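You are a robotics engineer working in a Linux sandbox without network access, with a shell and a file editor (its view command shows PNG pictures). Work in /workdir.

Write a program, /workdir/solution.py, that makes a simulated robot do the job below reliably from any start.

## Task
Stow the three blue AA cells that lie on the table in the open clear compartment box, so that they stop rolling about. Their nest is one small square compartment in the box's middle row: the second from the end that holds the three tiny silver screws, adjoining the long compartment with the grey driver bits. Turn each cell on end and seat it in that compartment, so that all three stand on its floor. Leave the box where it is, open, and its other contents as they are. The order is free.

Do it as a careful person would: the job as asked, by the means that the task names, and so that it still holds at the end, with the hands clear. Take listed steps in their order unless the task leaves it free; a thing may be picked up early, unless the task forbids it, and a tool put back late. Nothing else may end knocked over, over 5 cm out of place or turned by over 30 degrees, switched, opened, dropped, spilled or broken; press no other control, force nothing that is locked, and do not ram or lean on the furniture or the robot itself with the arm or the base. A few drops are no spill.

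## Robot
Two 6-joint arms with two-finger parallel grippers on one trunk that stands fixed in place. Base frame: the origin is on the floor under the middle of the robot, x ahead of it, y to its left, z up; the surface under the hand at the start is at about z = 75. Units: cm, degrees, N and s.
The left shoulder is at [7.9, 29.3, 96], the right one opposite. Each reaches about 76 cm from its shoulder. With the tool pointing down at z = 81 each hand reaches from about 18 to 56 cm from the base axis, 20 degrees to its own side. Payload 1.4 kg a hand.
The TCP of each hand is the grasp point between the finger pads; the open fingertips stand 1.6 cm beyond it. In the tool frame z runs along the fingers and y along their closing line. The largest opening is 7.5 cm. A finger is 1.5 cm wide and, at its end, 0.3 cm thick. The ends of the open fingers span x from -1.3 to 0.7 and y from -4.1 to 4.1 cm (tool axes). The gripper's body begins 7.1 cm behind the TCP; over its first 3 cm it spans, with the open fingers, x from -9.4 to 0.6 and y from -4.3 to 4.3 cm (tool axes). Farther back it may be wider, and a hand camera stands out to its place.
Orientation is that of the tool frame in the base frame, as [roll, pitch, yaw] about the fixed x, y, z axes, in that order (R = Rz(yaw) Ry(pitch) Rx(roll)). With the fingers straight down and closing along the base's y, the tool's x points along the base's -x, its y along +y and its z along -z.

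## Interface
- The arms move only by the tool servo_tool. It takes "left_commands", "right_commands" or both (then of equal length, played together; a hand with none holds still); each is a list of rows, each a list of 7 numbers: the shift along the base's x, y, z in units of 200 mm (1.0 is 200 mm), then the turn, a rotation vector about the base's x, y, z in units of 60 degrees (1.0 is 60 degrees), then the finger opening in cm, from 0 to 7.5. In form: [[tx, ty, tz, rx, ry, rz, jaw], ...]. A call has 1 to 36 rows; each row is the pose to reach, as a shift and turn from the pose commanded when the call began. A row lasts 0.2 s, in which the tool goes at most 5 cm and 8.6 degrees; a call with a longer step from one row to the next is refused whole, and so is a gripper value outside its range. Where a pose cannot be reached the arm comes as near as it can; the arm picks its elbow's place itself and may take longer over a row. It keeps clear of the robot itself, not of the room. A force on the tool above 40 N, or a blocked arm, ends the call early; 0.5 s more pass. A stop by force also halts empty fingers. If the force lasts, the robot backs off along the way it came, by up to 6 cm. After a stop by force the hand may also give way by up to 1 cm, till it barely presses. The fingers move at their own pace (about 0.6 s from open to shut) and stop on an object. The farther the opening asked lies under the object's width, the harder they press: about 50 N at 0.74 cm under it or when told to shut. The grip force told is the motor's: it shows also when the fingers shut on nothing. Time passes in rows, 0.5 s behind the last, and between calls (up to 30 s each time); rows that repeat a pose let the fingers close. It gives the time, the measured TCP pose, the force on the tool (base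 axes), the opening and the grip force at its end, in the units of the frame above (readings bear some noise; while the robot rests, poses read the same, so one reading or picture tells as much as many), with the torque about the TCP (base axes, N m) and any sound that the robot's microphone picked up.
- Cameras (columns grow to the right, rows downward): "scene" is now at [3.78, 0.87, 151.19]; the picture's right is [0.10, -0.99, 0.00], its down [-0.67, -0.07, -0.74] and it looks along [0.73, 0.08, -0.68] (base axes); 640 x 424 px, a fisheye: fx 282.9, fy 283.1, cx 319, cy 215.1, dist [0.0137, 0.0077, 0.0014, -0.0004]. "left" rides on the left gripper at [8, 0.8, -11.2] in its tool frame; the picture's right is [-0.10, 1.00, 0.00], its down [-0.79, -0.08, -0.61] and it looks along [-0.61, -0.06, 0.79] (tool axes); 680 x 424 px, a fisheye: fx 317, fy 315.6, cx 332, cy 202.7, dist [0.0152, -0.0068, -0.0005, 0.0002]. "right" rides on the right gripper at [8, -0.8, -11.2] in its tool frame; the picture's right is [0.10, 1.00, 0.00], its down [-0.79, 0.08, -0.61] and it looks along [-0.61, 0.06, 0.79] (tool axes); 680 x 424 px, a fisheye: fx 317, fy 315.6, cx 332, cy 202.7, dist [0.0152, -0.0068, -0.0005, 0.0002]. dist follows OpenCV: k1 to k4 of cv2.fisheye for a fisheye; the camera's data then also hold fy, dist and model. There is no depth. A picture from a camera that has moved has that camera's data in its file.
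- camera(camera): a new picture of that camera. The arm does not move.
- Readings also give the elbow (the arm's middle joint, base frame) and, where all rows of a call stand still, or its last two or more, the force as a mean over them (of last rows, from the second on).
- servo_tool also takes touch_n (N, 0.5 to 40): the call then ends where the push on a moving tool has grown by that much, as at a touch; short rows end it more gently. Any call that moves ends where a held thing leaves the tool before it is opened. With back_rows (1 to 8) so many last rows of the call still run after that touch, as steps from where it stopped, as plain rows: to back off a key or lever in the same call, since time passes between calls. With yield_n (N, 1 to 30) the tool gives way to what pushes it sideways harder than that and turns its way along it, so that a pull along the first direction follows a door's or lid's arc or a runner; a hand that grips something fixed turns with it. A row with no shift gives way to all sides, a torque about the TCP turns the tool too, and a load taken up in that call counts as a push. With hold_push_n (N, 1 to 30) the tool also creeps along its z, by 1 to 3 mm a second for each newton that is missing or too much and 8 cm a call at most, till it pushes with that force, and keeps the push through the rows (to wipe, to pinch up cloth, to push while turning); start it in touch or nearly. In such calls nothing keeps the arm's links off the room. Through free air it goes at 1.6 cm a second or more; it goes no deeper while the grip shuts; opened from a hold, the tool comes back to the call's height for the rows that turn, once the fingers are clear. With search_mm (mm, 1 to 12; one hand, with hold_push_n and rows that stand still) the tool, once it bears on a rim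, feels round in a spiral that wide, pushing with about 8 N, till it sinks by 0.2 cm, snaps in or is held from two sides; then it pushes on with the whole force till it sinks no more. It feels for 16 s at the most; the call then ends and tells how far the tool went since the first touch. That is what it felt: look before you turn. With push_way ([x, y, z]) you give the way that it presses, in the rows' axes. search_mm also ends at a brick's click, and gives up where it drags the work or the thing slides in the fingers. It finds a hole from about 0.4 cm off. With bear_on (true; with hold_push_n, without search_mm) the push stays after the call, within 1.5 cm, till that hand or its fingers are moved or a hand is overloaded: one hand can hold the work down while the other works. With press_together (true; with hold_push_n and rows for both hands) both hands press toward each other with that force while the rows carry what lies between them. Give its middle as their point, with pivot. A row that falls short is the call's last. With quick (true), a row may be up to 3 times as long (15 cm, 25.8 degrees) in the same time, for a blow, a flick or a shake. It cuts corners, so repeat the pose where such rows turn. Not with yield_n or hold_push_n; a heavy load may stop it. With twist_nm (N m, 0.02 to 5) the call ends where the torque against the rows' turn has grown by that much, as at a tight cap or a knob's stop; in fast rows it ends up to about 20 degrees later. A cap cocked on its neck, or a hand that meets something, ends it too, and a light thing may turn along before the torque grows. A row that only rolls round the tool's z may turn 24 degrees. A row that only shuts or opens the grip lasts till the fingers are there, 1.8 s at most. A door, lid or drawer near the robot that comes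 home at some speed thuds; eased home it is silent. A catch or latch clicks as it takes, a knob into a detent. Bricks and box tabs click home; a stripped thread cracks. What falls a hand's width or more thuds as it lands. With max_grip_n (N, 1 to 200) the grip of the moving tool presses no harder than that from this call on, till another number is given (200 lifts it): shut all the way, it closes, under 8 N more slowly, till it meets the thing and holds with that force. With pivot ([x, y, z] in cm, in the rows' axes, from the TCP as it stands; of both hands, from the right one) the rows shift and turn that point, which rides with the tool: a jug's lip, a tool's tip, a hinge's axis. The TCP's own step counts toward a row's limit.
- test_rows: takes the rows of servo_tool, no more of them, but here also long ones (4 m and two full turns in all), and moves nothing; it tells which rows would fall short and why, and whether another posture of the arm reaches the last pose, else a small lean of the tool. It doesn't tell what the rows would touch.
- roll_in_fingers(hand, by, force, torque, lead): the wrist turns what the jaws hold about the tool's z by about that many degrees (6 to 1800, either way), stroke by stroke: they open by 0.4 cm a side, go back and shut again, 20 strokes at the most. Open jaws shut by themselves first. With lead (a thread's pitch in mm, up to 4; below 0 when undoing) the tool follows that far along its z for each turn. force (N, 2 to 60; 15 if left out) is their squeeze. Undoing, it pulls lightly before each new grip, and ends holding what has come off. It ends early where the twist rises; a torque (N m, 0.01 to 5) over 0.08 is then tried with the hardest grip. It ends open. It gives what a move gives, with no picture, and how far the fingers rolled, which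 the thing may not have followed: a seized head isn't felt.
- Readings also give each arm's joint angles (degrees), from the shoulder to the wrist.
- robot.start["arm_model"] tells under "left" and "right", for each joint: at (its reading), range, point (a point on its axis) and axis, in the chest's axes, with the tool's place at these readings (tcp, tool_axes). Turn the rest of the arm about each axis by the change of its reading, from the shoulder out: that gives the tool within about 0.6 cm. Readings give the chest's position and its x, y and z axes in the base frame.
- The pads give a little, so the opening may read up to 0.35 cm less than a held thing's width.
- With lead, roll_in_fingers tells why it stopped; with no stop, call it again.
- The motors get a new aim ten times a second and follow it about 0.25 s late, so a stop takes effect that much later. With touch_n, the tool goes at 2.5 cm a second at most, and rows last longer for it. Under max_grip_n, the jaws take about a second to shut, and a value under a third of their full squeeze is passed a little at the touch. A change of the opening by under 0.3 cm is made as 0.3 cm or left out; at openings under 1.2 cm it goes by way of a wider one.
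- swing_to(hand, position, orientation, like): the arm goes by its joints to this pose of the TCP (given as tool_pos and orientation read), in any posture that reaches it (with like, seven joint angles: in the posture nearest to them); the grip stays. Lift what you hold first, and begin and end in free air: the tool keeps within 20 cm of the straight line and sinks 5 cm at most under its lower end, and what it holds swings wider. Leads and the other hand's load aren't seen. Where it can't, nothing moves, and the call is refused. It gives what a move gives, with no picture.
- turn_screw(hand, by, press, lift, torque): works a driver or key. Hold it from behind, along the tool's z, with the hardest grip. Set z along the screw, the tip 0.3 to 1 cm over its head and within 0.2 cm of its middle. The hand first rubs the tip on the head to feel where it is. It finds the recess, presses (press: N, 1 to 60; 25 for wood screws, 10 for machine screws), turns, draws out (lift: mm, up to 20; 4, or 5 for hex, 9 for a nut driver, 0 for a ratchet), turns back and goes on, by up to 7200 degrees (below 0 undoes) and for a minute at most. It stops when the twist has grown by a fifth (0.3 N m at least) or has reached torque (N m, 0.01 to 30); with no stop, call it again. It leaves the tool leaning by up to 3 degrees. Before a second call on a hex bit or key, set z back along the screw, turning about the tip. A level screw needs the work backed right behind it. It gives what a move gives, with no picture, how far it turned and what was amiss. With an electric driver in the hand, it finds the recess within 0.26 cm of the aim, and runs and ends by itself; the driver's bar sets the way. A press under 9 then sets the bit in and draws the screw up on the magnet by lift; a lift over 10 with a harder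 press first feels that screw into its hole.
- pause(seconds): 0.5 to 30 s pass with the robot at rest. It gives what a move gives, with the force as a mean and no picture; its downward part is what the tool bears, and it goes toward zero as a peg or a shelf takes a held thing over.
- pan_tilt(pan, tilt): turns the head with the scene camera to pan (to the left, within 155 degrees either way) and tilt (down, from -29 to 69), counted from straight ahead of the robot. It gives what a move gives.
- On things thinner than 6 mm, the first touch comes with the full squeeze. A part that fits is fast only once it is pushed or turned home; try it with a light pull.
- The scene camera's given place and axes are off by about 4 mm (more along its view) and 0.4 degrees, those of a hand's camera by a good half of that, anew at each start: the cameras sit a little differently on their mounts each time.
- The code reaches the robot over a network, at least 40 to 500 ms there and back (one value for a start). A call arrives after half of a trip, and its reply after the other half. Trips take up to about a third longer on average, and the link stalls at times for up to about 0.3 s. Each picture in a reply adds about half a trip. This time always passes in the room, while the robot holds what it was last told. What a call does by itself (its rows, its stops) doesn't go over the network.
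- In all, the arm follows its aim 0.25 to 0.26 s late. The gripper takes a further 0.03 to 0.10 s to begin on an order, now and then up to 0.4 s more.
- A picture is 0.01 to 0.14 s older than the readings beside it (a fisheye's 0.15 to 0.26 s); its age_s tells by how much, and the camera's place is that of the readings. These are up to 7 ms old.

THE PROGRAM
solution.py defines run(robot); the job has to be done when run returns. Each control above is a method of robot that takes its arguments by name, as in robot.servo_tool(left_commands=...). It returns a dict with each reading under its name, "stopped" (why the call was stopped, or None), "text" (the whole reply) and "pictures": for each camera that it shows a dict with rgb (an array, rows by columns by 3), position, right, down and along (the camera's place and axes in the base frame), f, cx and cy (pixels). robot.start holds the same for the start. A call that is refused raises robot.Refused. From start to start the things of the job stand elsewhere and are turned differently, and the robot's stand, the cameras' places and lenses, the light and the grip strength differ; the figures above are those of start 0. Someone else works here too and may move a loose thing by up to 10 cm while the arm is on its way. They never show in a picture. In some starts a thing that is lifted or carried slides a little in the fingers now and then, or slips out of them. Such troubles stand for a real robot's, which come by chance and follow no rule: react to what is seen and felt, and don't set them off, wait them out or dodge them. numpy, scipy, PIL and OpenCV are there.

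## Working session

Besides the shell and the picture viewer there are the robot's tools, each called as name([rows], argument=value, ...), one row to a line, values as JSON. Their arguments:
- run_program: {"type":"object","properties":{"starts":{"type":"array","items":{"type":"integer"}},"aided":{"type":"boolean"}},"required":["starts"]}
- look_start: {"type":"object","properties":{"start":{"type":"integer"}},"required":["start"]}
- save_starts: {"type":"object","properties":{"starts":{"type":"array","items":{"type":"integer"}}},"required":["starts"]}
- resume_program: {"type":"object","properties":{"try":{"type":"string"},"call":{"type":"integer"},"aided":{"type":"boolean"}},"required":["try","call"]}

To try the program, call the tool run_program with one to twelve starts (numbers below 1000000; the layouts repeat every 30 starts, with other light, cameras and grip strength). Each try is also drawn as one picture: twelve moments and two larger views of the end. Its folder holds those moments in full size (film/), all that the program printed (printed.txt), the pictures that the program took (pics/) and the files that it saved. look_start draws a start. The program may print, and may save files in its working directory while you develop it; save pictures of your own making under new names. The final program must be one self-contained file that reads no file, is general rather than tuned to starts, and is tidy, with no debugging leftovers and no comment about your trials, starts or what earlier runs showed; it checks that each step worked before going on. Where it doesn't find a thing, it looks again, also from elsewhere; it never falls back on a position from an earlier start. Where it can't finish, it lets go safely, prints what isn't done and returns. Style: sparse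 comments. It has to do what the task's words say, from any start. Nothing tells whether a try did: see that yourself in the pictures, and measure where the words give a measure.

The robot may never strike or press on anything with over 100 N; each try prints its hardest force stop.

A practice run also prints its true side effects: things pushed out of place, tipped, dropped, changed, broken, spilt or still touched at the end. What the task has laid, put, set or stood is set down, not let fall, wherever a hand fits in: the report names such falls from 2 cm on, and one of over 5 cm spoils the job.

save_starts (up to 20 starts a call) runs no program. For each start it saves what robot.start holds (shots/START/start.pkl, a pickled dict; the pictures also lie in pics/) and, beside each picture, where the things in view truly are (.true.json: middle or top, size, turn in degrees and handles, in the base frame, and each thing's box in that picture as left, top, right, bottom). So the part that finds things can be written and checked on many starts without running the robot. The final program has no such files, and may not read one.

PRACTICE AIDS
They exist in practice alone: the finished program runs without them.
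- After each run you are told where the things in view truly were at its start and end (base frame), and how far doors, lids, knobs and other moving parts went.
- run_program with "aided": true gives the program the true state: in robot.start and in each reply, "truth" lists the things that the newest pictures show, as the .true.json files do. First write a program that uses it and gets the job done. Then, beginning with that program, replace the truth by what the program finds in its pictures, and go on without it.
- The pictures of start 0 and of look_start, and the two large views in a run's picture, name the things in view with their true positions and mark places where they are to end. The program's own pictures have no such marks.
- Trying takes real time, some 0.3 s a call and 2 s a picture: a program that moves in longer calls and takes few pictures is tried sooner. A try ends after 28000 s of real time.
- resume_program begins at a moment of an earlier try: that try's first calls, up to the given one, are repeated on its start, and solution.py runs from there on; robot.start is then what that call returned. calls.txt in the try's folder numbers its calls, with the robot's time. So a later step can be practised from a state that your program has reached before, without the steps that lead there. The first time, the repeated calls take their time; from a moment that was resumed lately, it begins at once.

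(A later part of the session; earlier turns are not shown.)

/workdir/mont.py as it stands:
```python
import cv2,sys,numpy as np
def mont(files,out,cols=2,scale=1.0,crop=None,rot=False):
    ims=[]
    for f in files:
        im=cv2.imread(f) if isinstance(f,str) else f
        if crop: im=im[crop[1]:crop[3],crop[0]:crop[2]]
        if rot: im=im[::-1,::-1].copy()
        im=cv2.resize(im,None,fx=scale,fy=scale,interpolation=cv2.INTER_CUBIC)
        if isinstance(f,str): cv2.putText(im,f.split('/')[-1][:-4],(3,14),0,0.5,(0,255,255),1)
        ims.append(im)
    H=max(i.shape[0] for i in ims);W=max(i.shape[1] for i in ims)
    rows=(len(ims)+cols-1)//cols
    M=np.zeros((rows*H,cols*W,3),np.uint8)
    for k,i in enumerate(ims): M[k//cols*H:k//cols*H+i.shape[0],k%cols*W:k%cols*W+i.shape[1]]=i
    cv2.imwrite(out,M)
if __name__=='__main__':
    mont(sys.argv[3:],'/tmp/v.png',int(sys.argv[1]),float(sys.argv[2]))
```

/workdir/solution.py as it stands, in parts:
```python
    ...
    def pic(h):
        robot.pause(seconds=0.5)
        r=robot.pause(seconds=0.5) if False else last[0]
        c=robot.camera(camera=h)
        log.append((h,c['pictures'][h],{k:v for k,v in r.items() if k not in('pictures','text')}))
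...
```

run_program(starts=[0,2], aided=true)

```text
start 0: the program ran to its end; ended at 158 s after 143 calls; force stops 0; side effects: none; picture: runs/004_start0/film.png
truly, at the start (base frame, cm): aa battery middle [39.0, 33.8, 75.7], turned 122.0 degrees; spare compartment top [48.0, -6.6, 75.2], turned 90.0 degrees; aa battery middle [50.1, -25.8, 75.7], turned 69.0 degrees; aa battery middle [49.6, 17.4, 75.7], turned -69.0 degrees; nylon wing screw middle [40.7, 7.8, 75.5], turned -90.0 degrees; nylon wing screw middle [40.5, 6.9, 75.5], turned 90.0 degrees; nylon wing screw middle [40.7, 6.0, 75.5], turned -90.0 degrees; nylon wing screw middle [40.5, 5.1, 75.5], turned 90.0 degrees; steel bolt middle [40.8, 3.7, 75.4], turned 89.0 degrees; bit holder middle [40.9, -5.1, 75.6], turned 88.0 degrees; brass bolt middle [41.1, 2.8, 75.4], turned -88.0 degrees; steel bolt middle [40.7, 2.2, 75.4], turned 94.0 degrees; flat driver bit middle [42.1, -7.4, 75.5], turned -90.0 degrees; cross driver bit middle [42.1, -6.4, 75.5], turned -92.0 degrees; steel bolt middle [40.5, 1.1, 75.4], turned -83.0 degrees; steel bolt middle [40.8, 0.7, 75.4], turned 96.0 degrees
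truly, at the end (base frame, cm): aa battery middle [39.0, 33.8, 75.7], turned 122.0 degrees; spare compartment top [48.0, -6.6, 75.2], turned 90.0 degrees; aa battery middle [50.1, -25.8, 75.7], turned 69.0 degrees; aa battery middle [49.6, 17.4, 75.7], turned -69.0 degrees; nylon wing screw middle [40.5, 6.9, 75.5], turned 90.0 degrees; hex nut middle [39.6, 9.9, 75.4], turned 107.0 degrees; nylon wing screw middle [40.5, 5.1, 75.5], turned 90.0 degrees; hex nut middle [39.6, 11.6, 75.4], turned 130.0 degrees; nylon wing screw middle [40.7, 7.8, 75.5], turned -90.0 degrees; nylon wing screw middle [40.7, 6.0, 75.5], turned -90.0 degrees; steel bolt middle [40.8, 3.7, 75.4], turned 89.0 degrees; bit holder middle [40.9, -5.1, 75.6], turned 88.0 degrees; hex nut middle [41.2, 10.3, 75.4], turned 153.0 degrees; black screw middle [40.0, -2.2, 75.5], turned 44.0 degrees; steel bolt middle [40.7, 2.2, 75.4], turned 94.0 degrees; hex nut middle [41.2, 12.0, 75.4], turned 176.0 degrees
truly, parts that move: rudder turns from 0 (shut) to 25 (open) degrees: 0 at the start, 0 to 0 on the way, 0 at the end
right [48.  -6.6 83.5] err [-0.15 -0.02 -0.34] [0.1 0.3 0.1] [-3.4, -1.5, -0.7] None []
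>> right [48.  -6.6 83.6] err [-0.14 -0.03 -0.41] [0.1 0.3 0.1] [-2.9, -1.7, -1.2] None []
>> right [48.  -6.6 83.5] err [-0.13 -0.03 -0.3 ] [0.1 0.3 0.1] [-2.2, -1.0, -1.0] None []
>> right [48.  -6.6 83.4] err [-0.12 -0.03 -0.2 ] [0.1 0.3 0.1] [-1.9, -1.3, 0.0] None []
>> right [48.  -6.6 83.3] err [-0.12 -0.03 -0.1 ] [0.1 0.3 0.1] [-0.9, -1.3, -1.2] None []
>> right [48.  -6.6 83.2] err [-0.09  0.01  0.01] [0.1 0.2 0.1] [1.2, 0.2, 0.7] None []
>> right [48.  -6.6 83.1] err [-0.09  0.03  0.1 ] [0.1 0.1 0.1] [-0.5, 1.4, -0.3] None []
>> right [48.  -6.6 83. ] err [-0.05  0.06  0.2 ] [0.2 0.  0.2] [-0.3, -0.2, 1.2] None []
>> right [48.  -6.6 82.9] err [-0.02  0.08  0.29] [0.2 0.  0.2] [-0.3, -0.7, 0.7] None []
>> right [48.  -6.6 82.8] err [0.03 0.1  0.35] [ 0.4 -0.2  0.1] [0.3, 0.9, 1.0] None []
>> right [48.  -6.6 82.9] err [0.03 0.11 0.26] [ 0.4 -0.2  0.1] [2.7, 1.6, 0.1] None []
>> right [48.  -6.6 83. ] err [0.02 0.11 0.14] [ 0.3 -0.2  0.2] [-1.0, -1.6, 0.7] None []
>> right [48.  -6.6 83.1] err [0.03 0.09 0.05] [ 0.3 -0.2  0.1] [-0.9, -0.5, -0.1] None []
>> right [48.  -6.6 83.2] err [ 0.01  0.05 -0.05] [ 0.3 -0.1  0.1] [-3.0, -1.3, 0.3] None []
>> right [ 22 -40  97] err [-0.11  0.05 -0.35] [ 0.2  0.4 -0.2] [-0.4, 0.5, -2.7] None []
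>> left [40.   5.4 95.2] err [-0.04 -0.01  0.24] [-0.3  0.1  0. ] [-4.4, 3.3, -2.1] None []
>> left [40.   5.4 87.2] err [ 0.12 -0.2   0.5 ] [-0.6 -0.4  0. ] [1.1, -0.1, 1.7] None []
>> left [42.   9.4 85.2] err [-0.02 -0.05 -0.39] [0.6 0.4 0.3] [4.3, -2.3, -0.3] None []
>> left [33.   3.4 87.2] err [-0.08  0.14  0.06] [-0.2  0.  -0. ] [-3.0, 3.5, -0.7] None []
>> left [33.   3.4 83.2] err [-0.12  0.23 -0.53] [0.2 0.6 0.8] [1.8, -3.1, -2.6] None []
>> left [33.   3.4 87.2] err [-0.06  0.03 -0.26] [ 0.9  0.2 -0.5] [2.8, -3.4, 0.1] None []
>> left [38.  18.4 85.2] err [-0.02  0.11 -0.22] [0.6 0.4 0.6] [4.5, -0.7, -0.7] None []
>> left [39.  33.8 85.7] err [-0.11 -0.25  0.14] [-0.2 -0.2 -0.5] [-1.1, -0.2, 0.3] None []
>> left [39.  33.8 79.7] err [ 0.32 -0.15  0.37] [-0.1 -0.8 -0.4] [-0.2, -0.5, 3.2] None []
>> left [30 20 95] err [-0.06  0.19 -0.24] [0.4 0.6 0.4] [1.3, 0.4, -0.4] None []
>> right [33 -6 92] err [-0.06  0.    0.05] [0.8 0.  0.2] [-4.3, -3.5, -1.5] None []
>> left [33  8 90] err [0.09 0.03 0.3 ] [ 0.2 -0.3  0.4] [0.5, 1.2, 0.8] None []
>> right [33 -6 92] err [ 0.1  -0.05 -0.26] [-0.4  0.5 -0.3] [4.0, 3.0, -0.1] None []

start 2: the program ran to its end; ended at 187 s after 143 calls; force stops 0; side effects: none; picture: runs/004_start2/film.png
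truly, at the start (base frame, cm): aa battery middle [54.3, 24.3, 75.7], turned -29.0 degrees; spare compartment top [52.9, -11.6, 75.2], turned 90.0 degrees; aa battery middle [56.0, -29.0, 75.7], turned -55.0 degrees; aa battery middle [40.1, 21.0, 75.7], turned 93.0 degrees; bit holder middle [45.9, -10.1, 75.6], turned 88.0 degrees; steel bolt middle [45.5, -3.9, 75.4], turned -83.0 degrees; steel bolt middle [45.8, -1.3, 75.4], turned 89.0 degrees; nylon wing screw middle [45.5, 0.1, 75.5], turned 90.0 degrees; nylon wing screw middle [45.5, 1.9, 75.5], turned 90.0 degrees; cross driver bit middle [47.1, -11.4, 75.5], turned -92.0 degrees; nylon wing screw middle [45.7, 1.0, 75.5], turned -90.0 degrees; flat driver bit middle [47.1, -12.4, 75.5], turned -90.0 degrees; nylon wing screw middle [45.7, 2.8, 75.5], turned -90.0 degrees; compartment box middle [51.8, -5.0, 76.9], turned 90.0 degrees; rudder middle [68.4, 55.7, 90.6], turned to 0.0 degrees (shut 0.0, open 25.0); elevator middle [69.1, 55.9, 84.2], turned to -0.0 degrees (shut 0.0, open 25.0)
truly, at the end (base frame, cm): aa battery middle [54.3, 24.3, 75.7], turned -29.0 degrees; spare compartment top [52.9, -11.6, 75.2], turned 90.0 degrees; black screw middle [45.0, -7.2, 75.5], turned 44.0 degrees; steel bolt middle [45.8, -4.3, 75.4], turned 96.0 degrees; steel bolt middle [45.7, -2.8, 75.4], turned 94.0 degrees; steel bolt middle [45.5, -3.9, 75.4], turned -83.0 degrees; steel bolt middle [45.8, -1.3, 75.4], turned 89.0 degrees; nylon wing screw middle [45.5, 0.1, 75.5], turned 90.0 degrees; bit holder middle [45.9, -10.1, 75.6], turned 88.0 degrees; brass bolt middle [46.1, -2.2, 75.4], turned -88.0 degrees; nylon wing screw middle [45.5, 1.9, 75.5], turned 90.0 degrees; black screw middle [47.4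, -5.7, 75.5], turned 83.0 degrees; nylon wing screw middle [45.7, 1.0, 75.5], turned -90.0 degrees; nylon wing screw middle [45.7, 2.8, 75.5], turned -90.0 degrees; cross driver bit middle [47.1, -11.4, 75.5], turned -92.0 degrees; hex nut middle [44.6, 4.9, 75.4], turned 107.0 degrees
truly, parts that move: rudder turns from 0 (shut) to 25 (open) degrees: 0 at the start, 0 to 0 on the way, 0 at the end; elevator turns from 0 (shut) to 25 (open) degrees: -0 at the start, -0 to -0 on the way, -0 at the end
.03 0.01 0.07] [0.1 0.1 0. ] [1.2, -0.5, 1.2] None []
>> right [ 52.9 -11.6  83.1] err [0.03 0.01 0.17] [0.1 0.1 0. ] [0.7, 0.0, 0.3] None []
>> right [ 52.9 -11.6  83. ] err [0.01 0.06 0.27] [0.1 0.  0.1] [1.7, 0.5, 1.5] None []
>> right [ 52.9 -11.6  82.9] err [0.05 0.05 0.37] [0.2 0.  0.1] [1.4, 0.6, 0.8] None []
>> right [ 52.9 -11.6  82.8] err [-0.06 -0.01  0.23] [0.1 0.1 0.1] [2.1, 1.6, 0.6] None []
>> right [ 52.9 -11.6  82.9] err [-0.05 -0.03  0.13] [0.1 0.1 0. ] [-1.8, -0.9, -0.6] None []
>> right [ 52.9 -11.6  83. ] err [-0.06  0.02  0.03] [0.1 0.1 0.1] [-3.0, -1.0, -0.8] None []
>> right [ 52.9 -11.6  83.1] err [-0.04  0.   -0.06] [0.1 0.1 0.1] [-2.8, -2.2, -1.0] None []
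>> right [ 52.9 -11.6  83.2] err [-0.03  0.05 -0.08] [0.1 0.1 0.1] [-4.6, -2.4, -1.8] None []
>> right [ 22 -40  97] err [ 0.05  0.08 -0.19] [ 0.4  0.4 -0.2] [0.0, 0.8, -1.7] None []
>> left [44.9  0.4 95.2] err [0.05 0.07 0.6 ] [-0.4  0.1  0.2] [-5.7, 5.6, -2.9] None []
>> left [44.9  0.4 87.2] err [-0.12  0.04 -0.49] [0.2 1.  0.2] [6.1, -4.0, -0.4] None []
>> left [46.9  4.4 85.2] err [-0.06 -0.13 -0.61] [0.8 0.6 0.2] [4.4, -2.1, -0.1] None []
>> left [37.9 -1.6 87.2] err [0.07 0.13 0.35] [-0.6 -0.   0.1] [-6.2, 5.3, -1.1] None []
>> left [37.9 -1.6 83.2] err [0.12 0.19 3.72] [-49.1  -6.2  86.8] [7.1, -5.3, 0.9] None ['left hand out of reach, approached as far as the arm can: row 3 (row 3: joint 4 at its end (1 is at the shoulder); short by 0.2 cm and 7.0 degrees)']
>> left [37.9 -1.6 87.2] err [-0.06  0.13  3.07] [-59.9   0.8  78.4] [2.7, -0.4, -1.9] None []
>> left [42.9 13.4 85.2] err [ 0.09 -0.08  3.6 ] [-68.3  58.6  41.8] [-3.2, -0.8, 3.9] None []
>> left [54.3 24.3 85.7] err [-4.19 -3.48  2.57] [-23.8 -59.1  45.5] [0.4, 0.9, -0.7] None ['left hand out of reach, approached as far as the arm can: row 13 (row 13: joint 6 at its end (1 is at the shoulder); short by 1.0 cm and 9.0 degrees)']
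>> left [54.3 24.3 79.7] err [-3.9  -3.63  3.8 ] [-24.2 -59.9  45.6] [-0.5, 0.5, 2.7] None []
>> left [30 20 95] err [-4.11 -3.33  2.98] [-62.4  26.7  40.5] [-3.1, -2.1, -1.7] None []
>> right [33 -6 92] err [-0.27  0.06  0.15] [ 0.9 -0.1  0.4] [-3.0, -2.6, -1.0] None []
>> left [33  8 90] err [-5.49  1.39  5.37] [-13.2  81.9  22.6] [-6.0, -2.1, 1.7] None ['left hand out of reach, approached as far as the arm can: row 7 (row 7: joint 4 at its end (1 is at the shoulder); short by 1.3 cm and 7.0 degrees)']
>> right [33 -6 92] err [ 0.09 -0.1  -0.29] [-0.3  0.5 -0.4] [0.4, 0.5, 0.5] None []
```

```bash
cd /workdir; cut -c1-150 runs/004_start0/printed.txt | sed -n 2,52p; ls runs/004_start0/pics | grep png | tr '\n' ' '
```

```text
>> left [25 40 97] err [-0.02 -0.09 -0.13] [-0.   0.6  0.2] [3.3, 0.1, 0.1] None []
>> right [ 22 -40  97] err [-0.11 -0.19  0.05] [-0.4  0.2 -0.2] [0.8, -0.1, 0.9] None []
>> right [42.  -4.6 95.2] err [-0.09 -0.26  0.19] [ 0.7 -0.5  0.2] [-4.9, -4.7, -2.9] None []
>> right [42.  -4.6 89.2] err [0.22 0.   0.71] [ 0.9 -0.7  0.2] [0.6, 0.5, 2.4] None []
>> right [48.  -6.6 86.2] err [-0.11  0.19  0.66] [ 0.4 -0.6 -0.4] [-0.2, 0.5, 1.4] None []
>> right [48.  -6.6 86.2] err [-0.02 -0.04  0.29] [ 0.3 -0.3  0.1] [-0.6, -2.5, 0.9] None []
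>> right [48.  -6.6 82.2] err [0.2  0.06 0.56] [ 0.4 -0.6  0.1] [1.5, 0.7, 2.3] None []
>> right [48.  -6.6 82.2] err [-0.1  -0.08 -0.77] [-0.7  0.6 -0.1] [4.7, 3.5, -0.8] None []
>> right [48.  -6.6 82.2] err [-0.01  0.01  0.34] [ 0.  -0.5 -0.1] [-4.2, -1.6, 0.1] None []
>> right [48.  -6.6 86.2] err [-0.36 -0.26 -1.14] [-0.9  1.2 -0.1] [-0.5, 0.9, -2.1] None []
>> right [ 40.  -10.6  89.2] err [-0.11 -0.01 -0.56] [ 0.1  0.6 -0.5] [2.5, 3.4, -0.2] None []
>> right [33.  -6.6 83.2] err [-0.18 -0.08  0.2 ] [ 1.1  0.3 -0. ] [-2.4, -4.0, 1.0] None []
>> right [33.  -6.6 83.2] err [-0.04 -0.04 -0.31] [-0.7  0.2  0.5] [1.6, 1.8, -1.2] None []
>> right [ 40.  -18.6  83.2] err [-0.03 -0.25 -0.31] [-0.6  0.5 -0.4] [2.9, -0.1, -1.2] None []
>> right [42.  -4.6 89.2] err [0.03 0.14 0.32] [ 0.4 -0.2  0.4] [-4.3, -4.9, -0.7] None []
>> right [48.  -6.6 83.2] err [-0.04  0.24  0.72] [ 0.6 -0.2  0.6] [-1.6, -1.6, 1.5] None []
>> right [48.1 -6.6 83.2] err [-0.06  0.22  0.48] [ 0.4 -0.3  0.5] [0.1, 0.2, 0.8] None []
>> right [48.2 -6.6 83.2] err [-0.15  0.2   0.47] [ 0.4 -0.3  0.5] [-2.4, -1.4, 0.3] None []
>> right [48.3 -6.6 83.2] err [-0.26  0.18  0.35] [ 0.3 -0.1  0.5] [-4.2, -2.5, 0.4] None []
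>> right [48.4 -6.6 83.2] err [-0.26  0.17  0.3 ] [ 0.3 -0.2  0.4] [-4.5, -2.8, 0.5] None []
>> right [48.3 -6.6 83.2] err [-0.15  0.17  0.31] [ 0.3 -0.2  0.4] [-5.0, -2.0, 0.9] None []
>> right [48.2 -6.6 83.2] err [-0.05  0.17  0.31] [ 0.3 -0.2  0.4] [-2.0, -0.9, 0.9] None []
>> right [48.1 -6.6 83.2] err [0.04 0.18 0.31] [ 0.3 -0.2  0.4] [0.2, 0.5, 1.1] None []
>> right [48.  -6.6 83.2] err [0.09 0.16 0.18] [ 0.3 -0.1  0.4] [1.7, 1.7, 0.9] None []
>> right [47.9 -6.6 83.2] err [0.08 0.13 0.11] [0.2 0.  0.5] [2.2, 1.6, -0.4] None []
>> right [47.8 -6.6 83.2] err [-0.03  0.12 -0.11] [0.1 0.3 0.5] [2.5, 1.3, 0.3] None []
>> right [47.7 -6.6 83.2] err [ 0.01  0.09 -0.18] [-0.   0.4  0.5] [3.0, 2.6, -0.6] None []
>> right [47.6 -6.6 83.2] err [-0.17 -0.05 -0.47] [-0.2  0.7  0.4] [4.7, 2.6, -0.8] None []
>> right [47.7 -6.6 83.2] err [-0.26 -0.06 -0.48] [-0.2  0.7  0.4] [2.4, 0.6, -0.9] None []
>> right [47.8 -6.6 83.2] err [-0.34 -0.09 -0.48] [-0.2  0.7  0.4] [-0.1, 0.1, -0.9] None []
>> right [47.9 -6.6 83.2] err [-0.36 -0.11 -0.44] [-0.2  0.7  0.3] [-2.3, -1.5, -0.8] None []
>> right [48.  -6.6 83.2] err [-0.22  0.02 -0.22] [0.1 0.3 0.3] [-3.3, -2.5, -0.4] None []
>> right [48.  -6.5 83.2] err [-0.23  0.02 -0.19] [0.1 0.2 0.4] [-3.4, -1.2, -0.9] None []
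>> right [48.  -6.4 83.2] err [-0.19 -0.02 -0.12] [0.1 0.2 0.4] [-4.8, -1.6, -1.5] None []
>> right [48.  -6.3 83.2] err [-0.09 -0.04  0.04] [0.3 0.  0.4] [-2.6, -2.3, -1.2] None []
>> right [48.  -6.2 83.2] err [-0.06 -0.08  0.09] [ 0.3 -0.1  0.4] [-3.9, -3.5, -0.9] None []
>> right [48.  -6.3 83.2] err [-0.04  0.    0.11] [ 0.3 -0.1  0.3] [-1.1, -1.0, -0.6] None []
>> right [48.  -6.4 83.2] err [-0.01  0.07  0.12] [ 0.3 -0.1  0.3] [4.0, 1.5, 0.0] None []
>> right [48.  -6.5 83.2] err [-0.01  0.11  0.12] [ 0.3 -0.1  0.3] [1.0, 0.6, 0.6] None []
>> right [48.  -6.6 83.2] err [0.   0.18 0.12] [ 0.3 -0.1  0.2] [0.3, 0.7, -0.5] None []
>> right [48.  -6.7 83.2] err [-0.02  0.22  0.1 ] [0.3 0.  0.2] [2.9, 0.8, 0.7] None []
>> right [48.  -6.8 83.2] err [-0.05  0.25 -0.05] [0.2 0.1 0.2] [2.6, 2.1, 0.7] None []
>> right [48.  -6.9 83.2] err [-0.18  0.22 -0.21] [0.1 0.3 0.1] [3.0, 2.0, 0.2] None []
>> right [48.  -7.  83.2] err [-0.21  0.2  -0.24] [-0.   0.4 -0. ] [3.7, 2.1, 0.0] None []
>> right [48.  -6.9 83.2] err [-0.21  0.1  -0.25] [-0.   0.4 -0. ] [1.8, 1.3, 0.2] None []
>> right [48.  -6.8 83.2] err [-0.23  0.04 -0.25] [-0.   0.4  0.1] [0.0, -0.3, -0.8] None []
>> right [48.  -6.7 83.2] err [-0.25 -0.02 -0.26] [-0.   0.4  0.1] [-3.1, -2.1, -1.4] None []
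>> right [48.  -6.6 83.2] err [-0.17 -0.01 -0.14] [0.1 0.2 0.1] [-3.2, -1.0, -0.5] None []
>> right [48.  -6.6 83.3] err [-0.16 -0.01 -0.24] [0.1 0.2 0.1] [-2.8, -1.9, 0.5] None []
>> right [48.  -6.6 83.4] err [-0.15 -0.03 -0.3 ] [0.1 0.3 0.1] [-4.4, -2.7, -1.5] None []
>> right [48.  -6.6 83.5] err [-0.15 -0.02 -0.34] [0.1 0.3 0.1] [-3.4, -1.5, -0.7] None []
000_left.png 000_right.png 000_scene.png 006_scene.png 009_right.png 013_right.png 016_right.png 020_right.png 023_right.png 027_right.png 030_right.png 034_right.png 037_right.png 041_right.png 045_right.png 048_right.png 052_right.png 055_right.png 062_right.png 074_right.png 085_right.png 097_right.png 108_right.png 120_right.png 130_left.png 133_left.png 137_left.png 140_left.png 144_left.png 147_left.png 151_left.png 154_left.png 158_left.png 164_left.png 167_left.png 
```

```bash
cd /workdir; python3 mont.py 3 0.95 $(ls runs/004_start0/pics/*.png | sed -n 4,18p)
```

```text
(no output)
```

View /tmp/v.png

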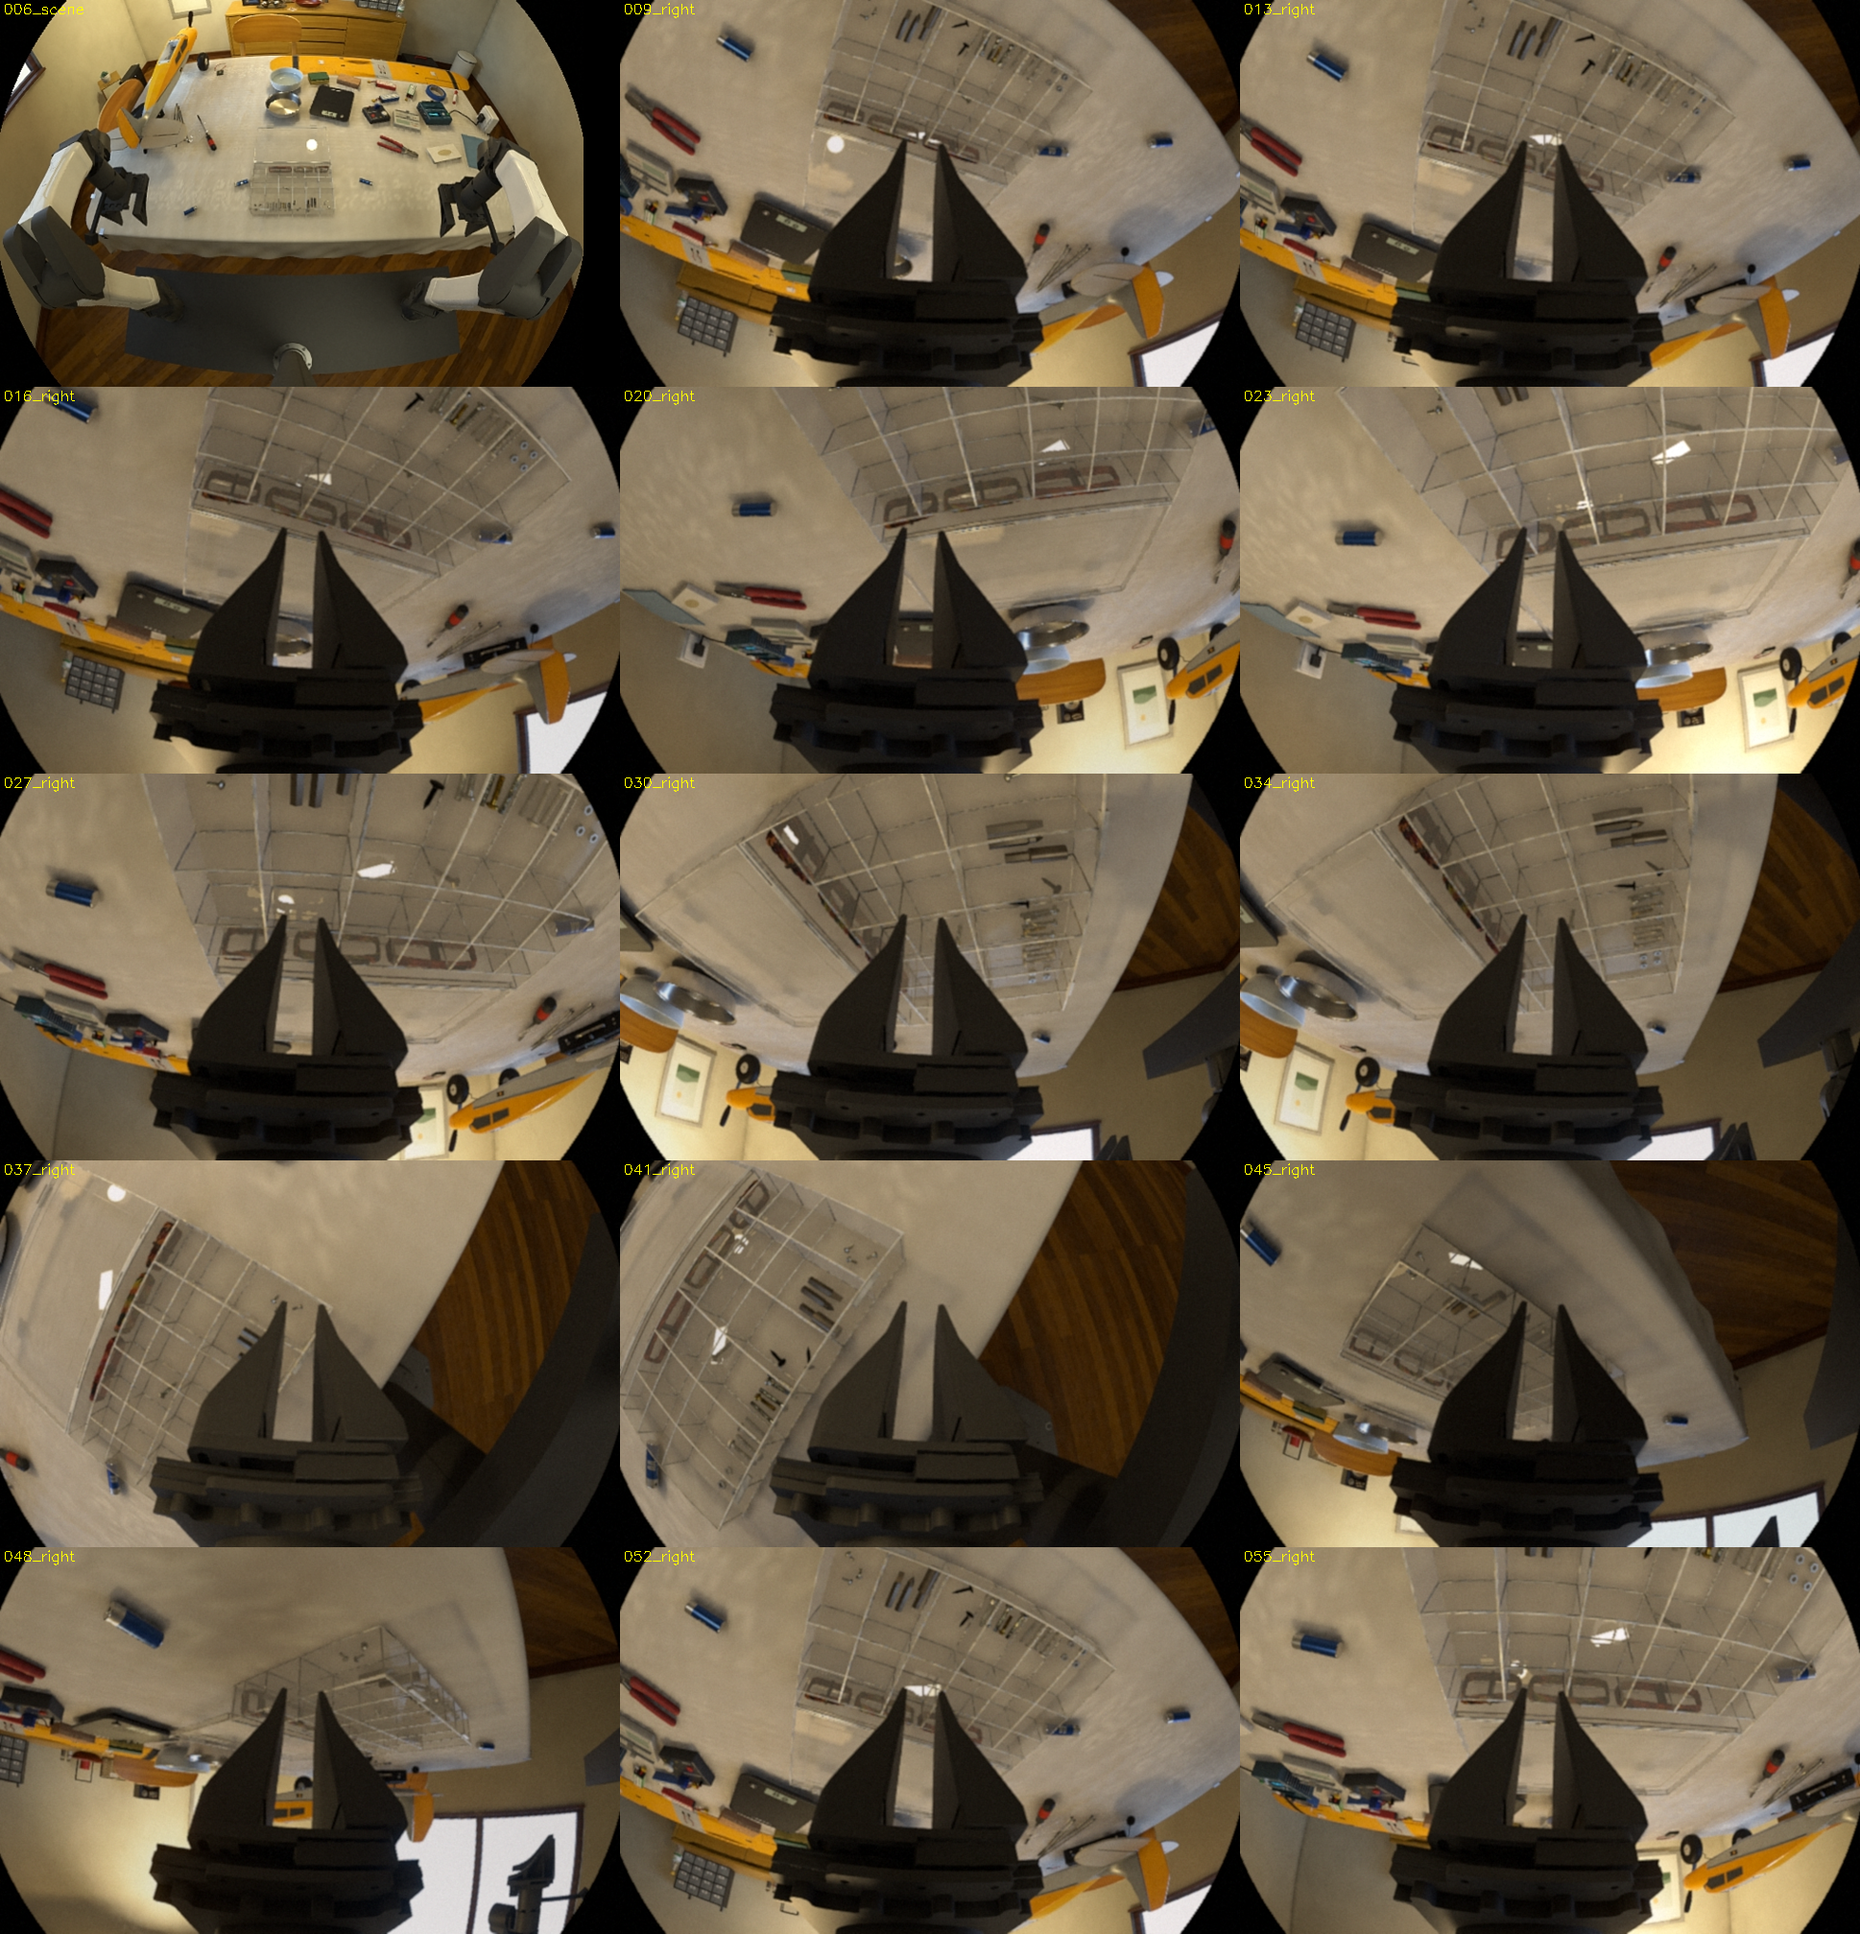

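```bash
cd /workdir; python3 -c "
from mont import *
d='runs/004_start0/pics/'
mont([d+f+'.png' for f in ['130_left','144_left','154_left','158_left','164_left','167_left']],'/tmp/v.png',2,1.3)
"
```

```text
(no output)
```

View /tmp/v.png

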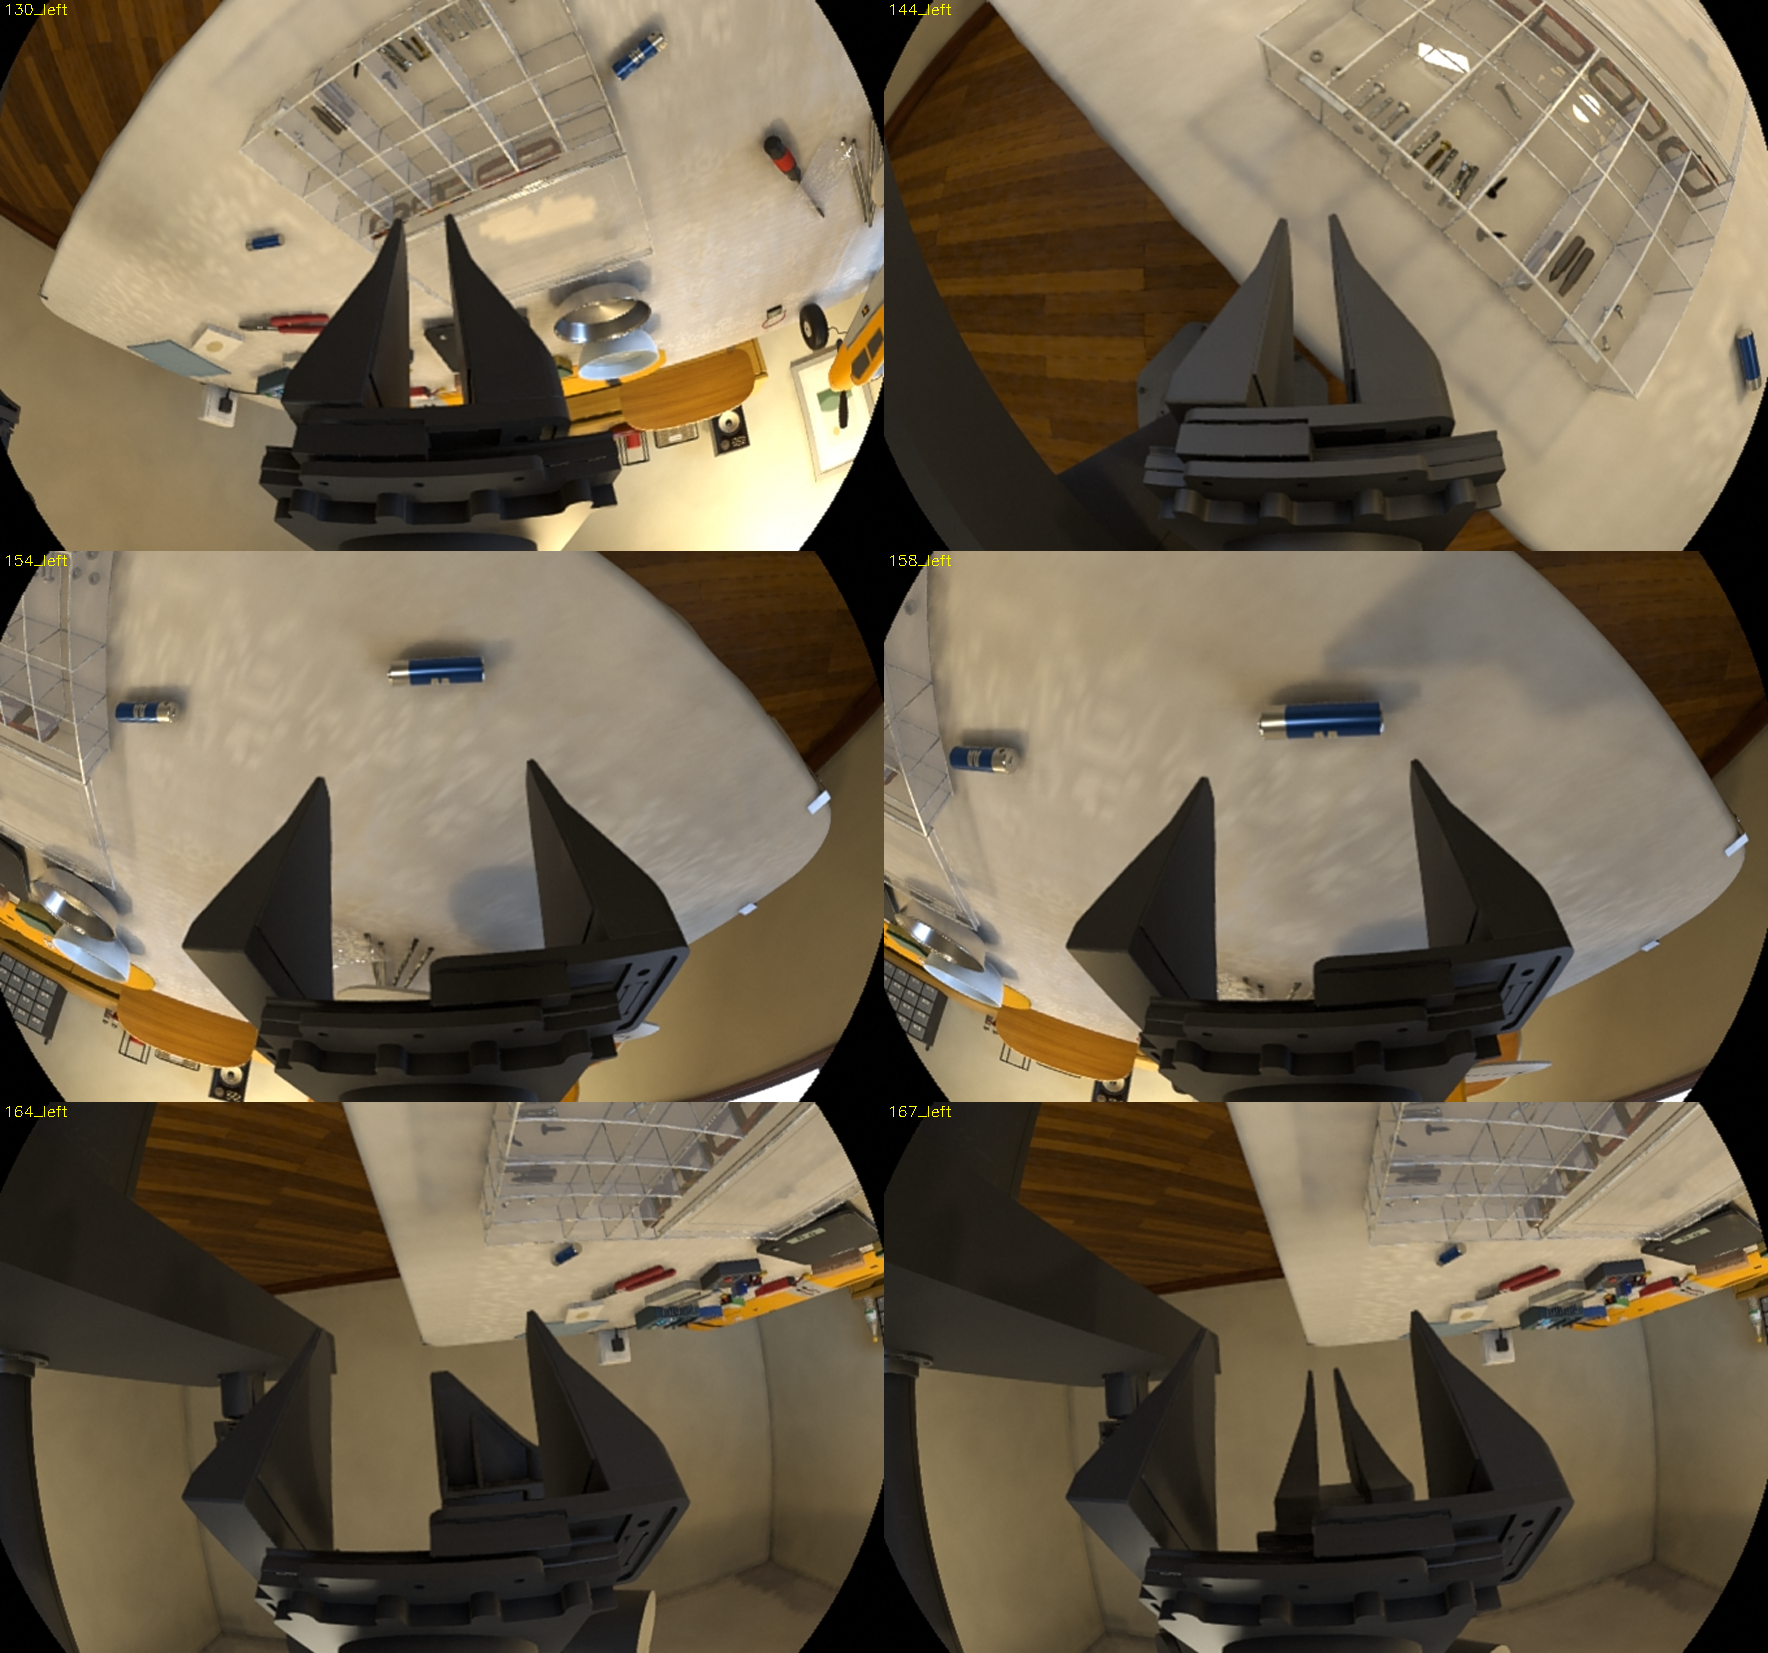

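```bash
cd /workdir; python3 -c "
from mont import *
d='runs/004_start0/pics/'
def c(f,b,s=7,g=1): 
    im=cv2.imread(d+f+'.png')[b[1]:b[3],b[0]:b[2]]
    im=(255*(im/255.)**g).astype('uint8')
    return cv2.resize(im,None,fx=s,fy=s,interpolation=cv2.INTER_CUBIC)
mont([c('158_left',(275,90,405,165)),c('158_left',(30,125,160,200)),c('164_left',(310,195,440,315),7,0.6),c('167_left',(285,195,415,315),7,0.6)],'/tmp/v.png',2,1)
"
```

```text
(no output)
```

View /tmp/v.png

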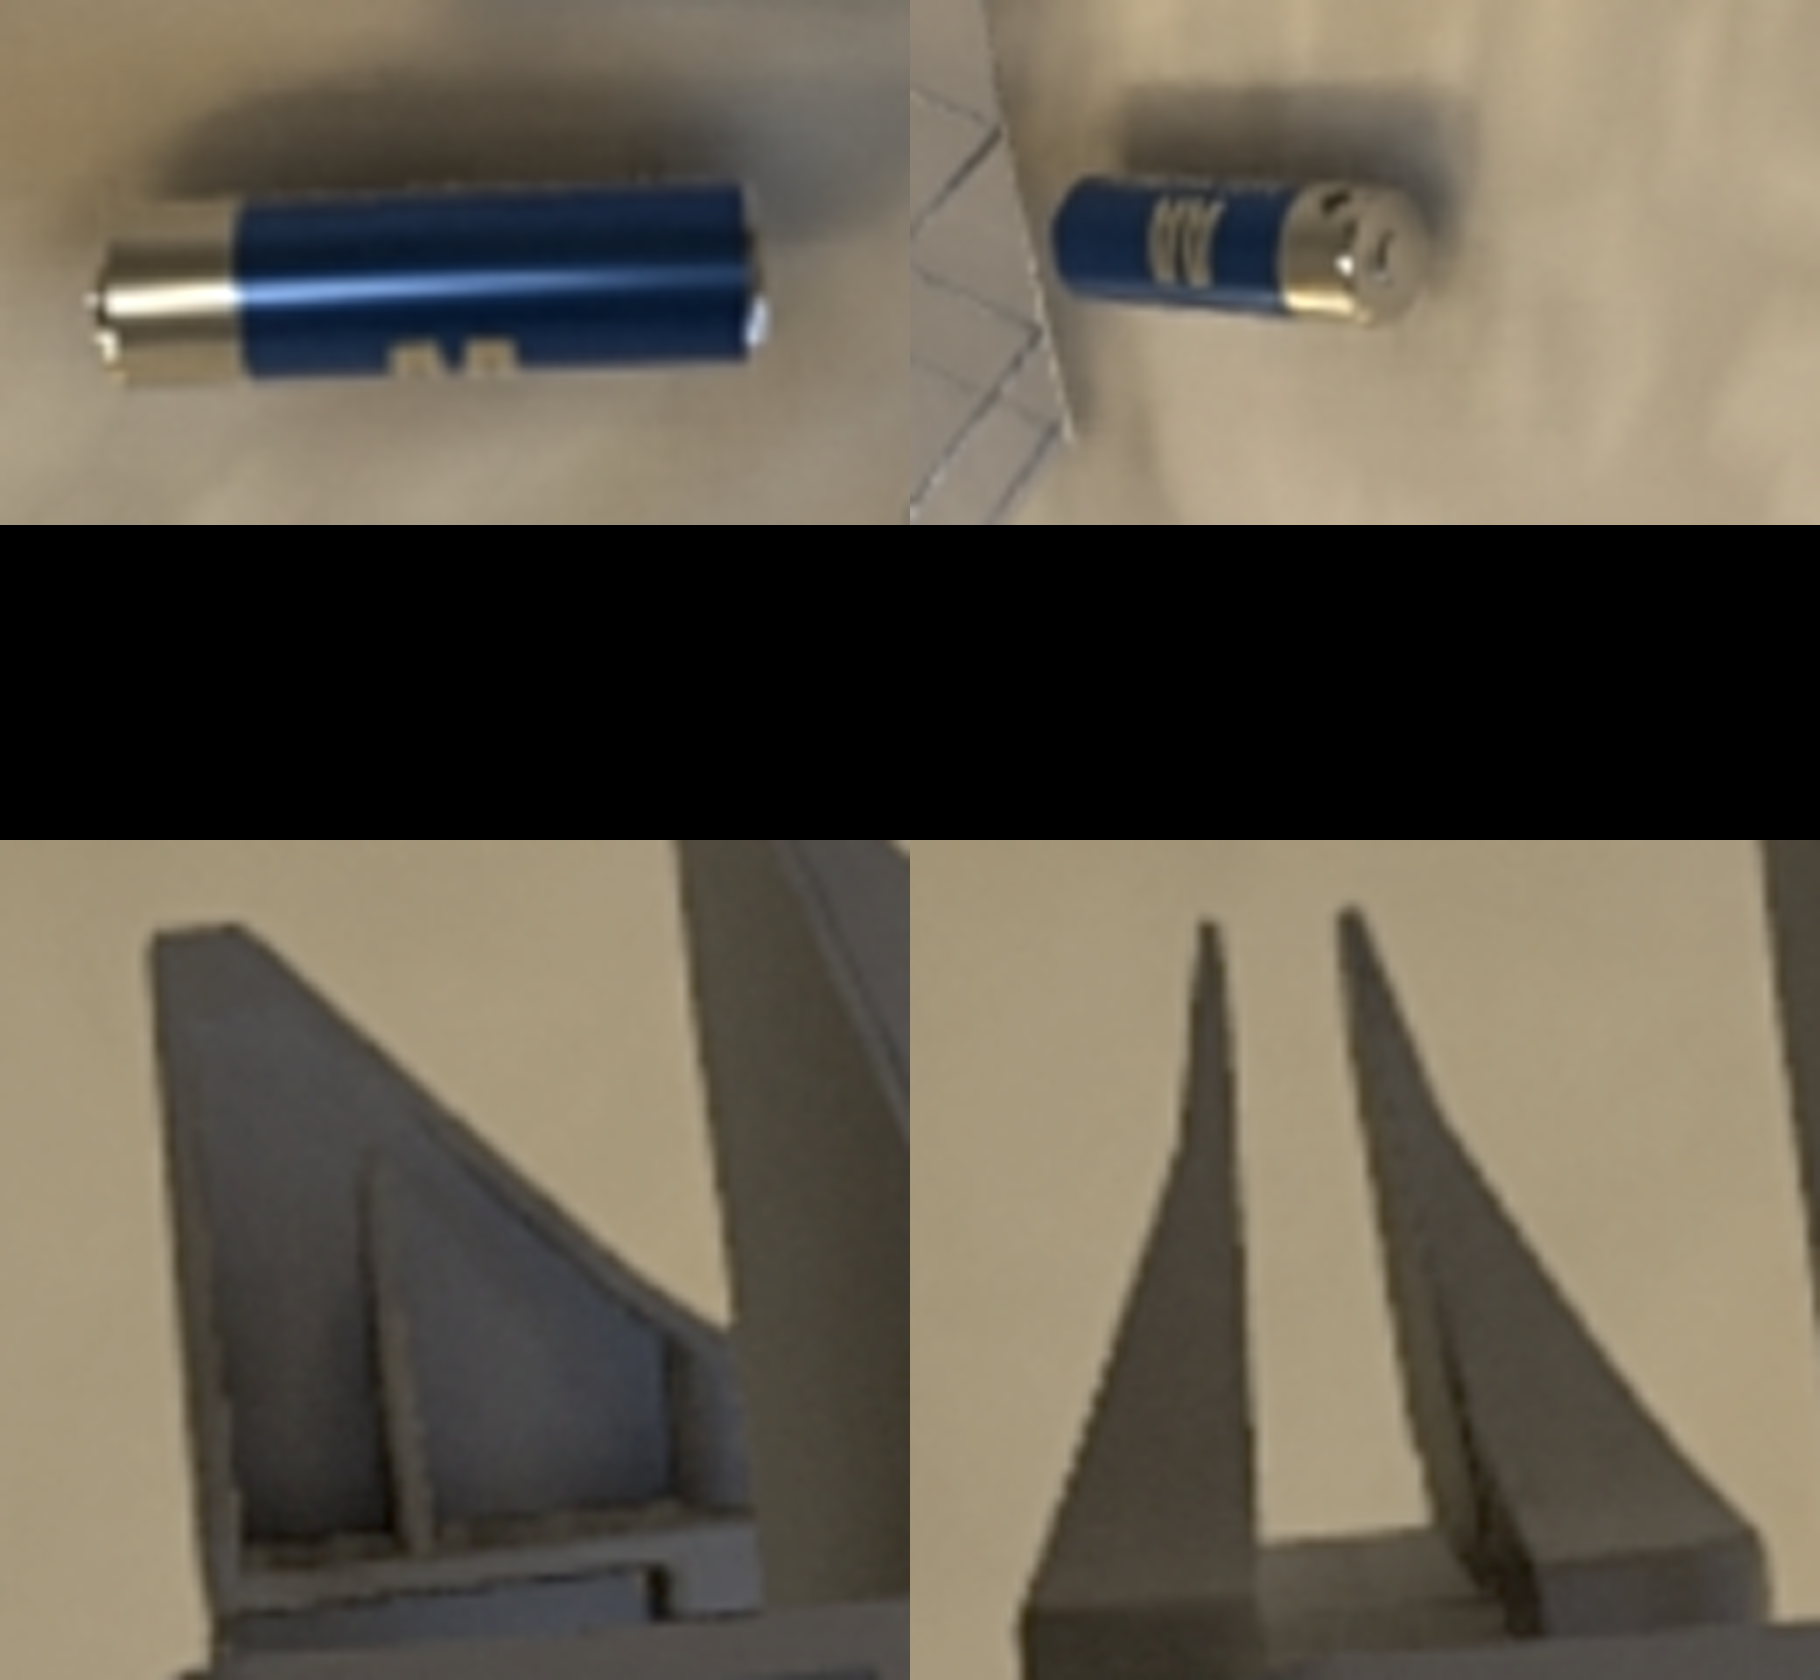

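```bash
cd /workdir; cat > vis0.py <<'E'
import numpy as np, cv2, pickle
from kin import *
from mont import mont
class Cam:
    def __init__(s,pic):
        s.rgb=pic['rgb']; s.p=np.array(pic['position'],float)
        s.R=Rot.from_matrix(np.array([pic['right'],pic['down'],pic['along']]).T).as_matrix()
        s.f=np.array([pic['f'],pic['fy']]); s.c=np.array([pic['cx'],pic['cy']]); s.k=np.array(pic['dist'])
    def proj(s,P,p=None,R=None):
        X=(P-(s.p if p is None else p))@(s.R if R is None else R)
        r=np.hypot(X[...,0],X[...,1])+1e-9; t=np.arctan2(r,X[...,2]); t2=t*t
        td=t*(1+t2*(s.k[0]+t2*(s.k[1]+t2*(s.k[2]+t2*s.k[3]))))
        return X[...,:2]*(td/r)[...,None]*s.f+s.c
XS=[-8.92,-0.9,3.25,6.7,8.92]; YS=[-13.12,-8.75,-4.37,0,4.37,8.75,13.12]
def lines(z=78.9):
    L=[((x,YS[0],z),(x,YS[-1],z)) for x in XS]
    L+=[((XS[0],y,z),(XS[-1] if abs(y)>13 else XS[-2],y,z)) for y in YS]
    return np.array(L)
def draw(c,B,p=None,R=None,s=2):
    im=cv2.resize(c.rgb[...,::-1],None,fx=s,fy=s,interpolation=cv2.INTER_CUBIC)
    for a,b in lines():
        uv=c.proj(np.linspace(a,b,40)+B,p,R)
        for u in uv: cv2.circle(im,tuple(int(v) for v in np.round((u+.5)*s-.5)),1,(0,0,255),-1)
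    return im
if __name__=='__main__':
    l0=pickle.load(open('runs/004_start0/log.pkl','rb'));l2=pickle.load(open('runs/004_start2/log.pkl','rb'))
    mont([draw(Cam(l[i][1]),B,s=1.4) for l,B in((l0,[46.8,0,0]),(l2,[51.8,-5,0])) for i in (2,7,21)],'/tmp/v.png',2)
E
python3 vis0.py
```

```text
(no output)
```

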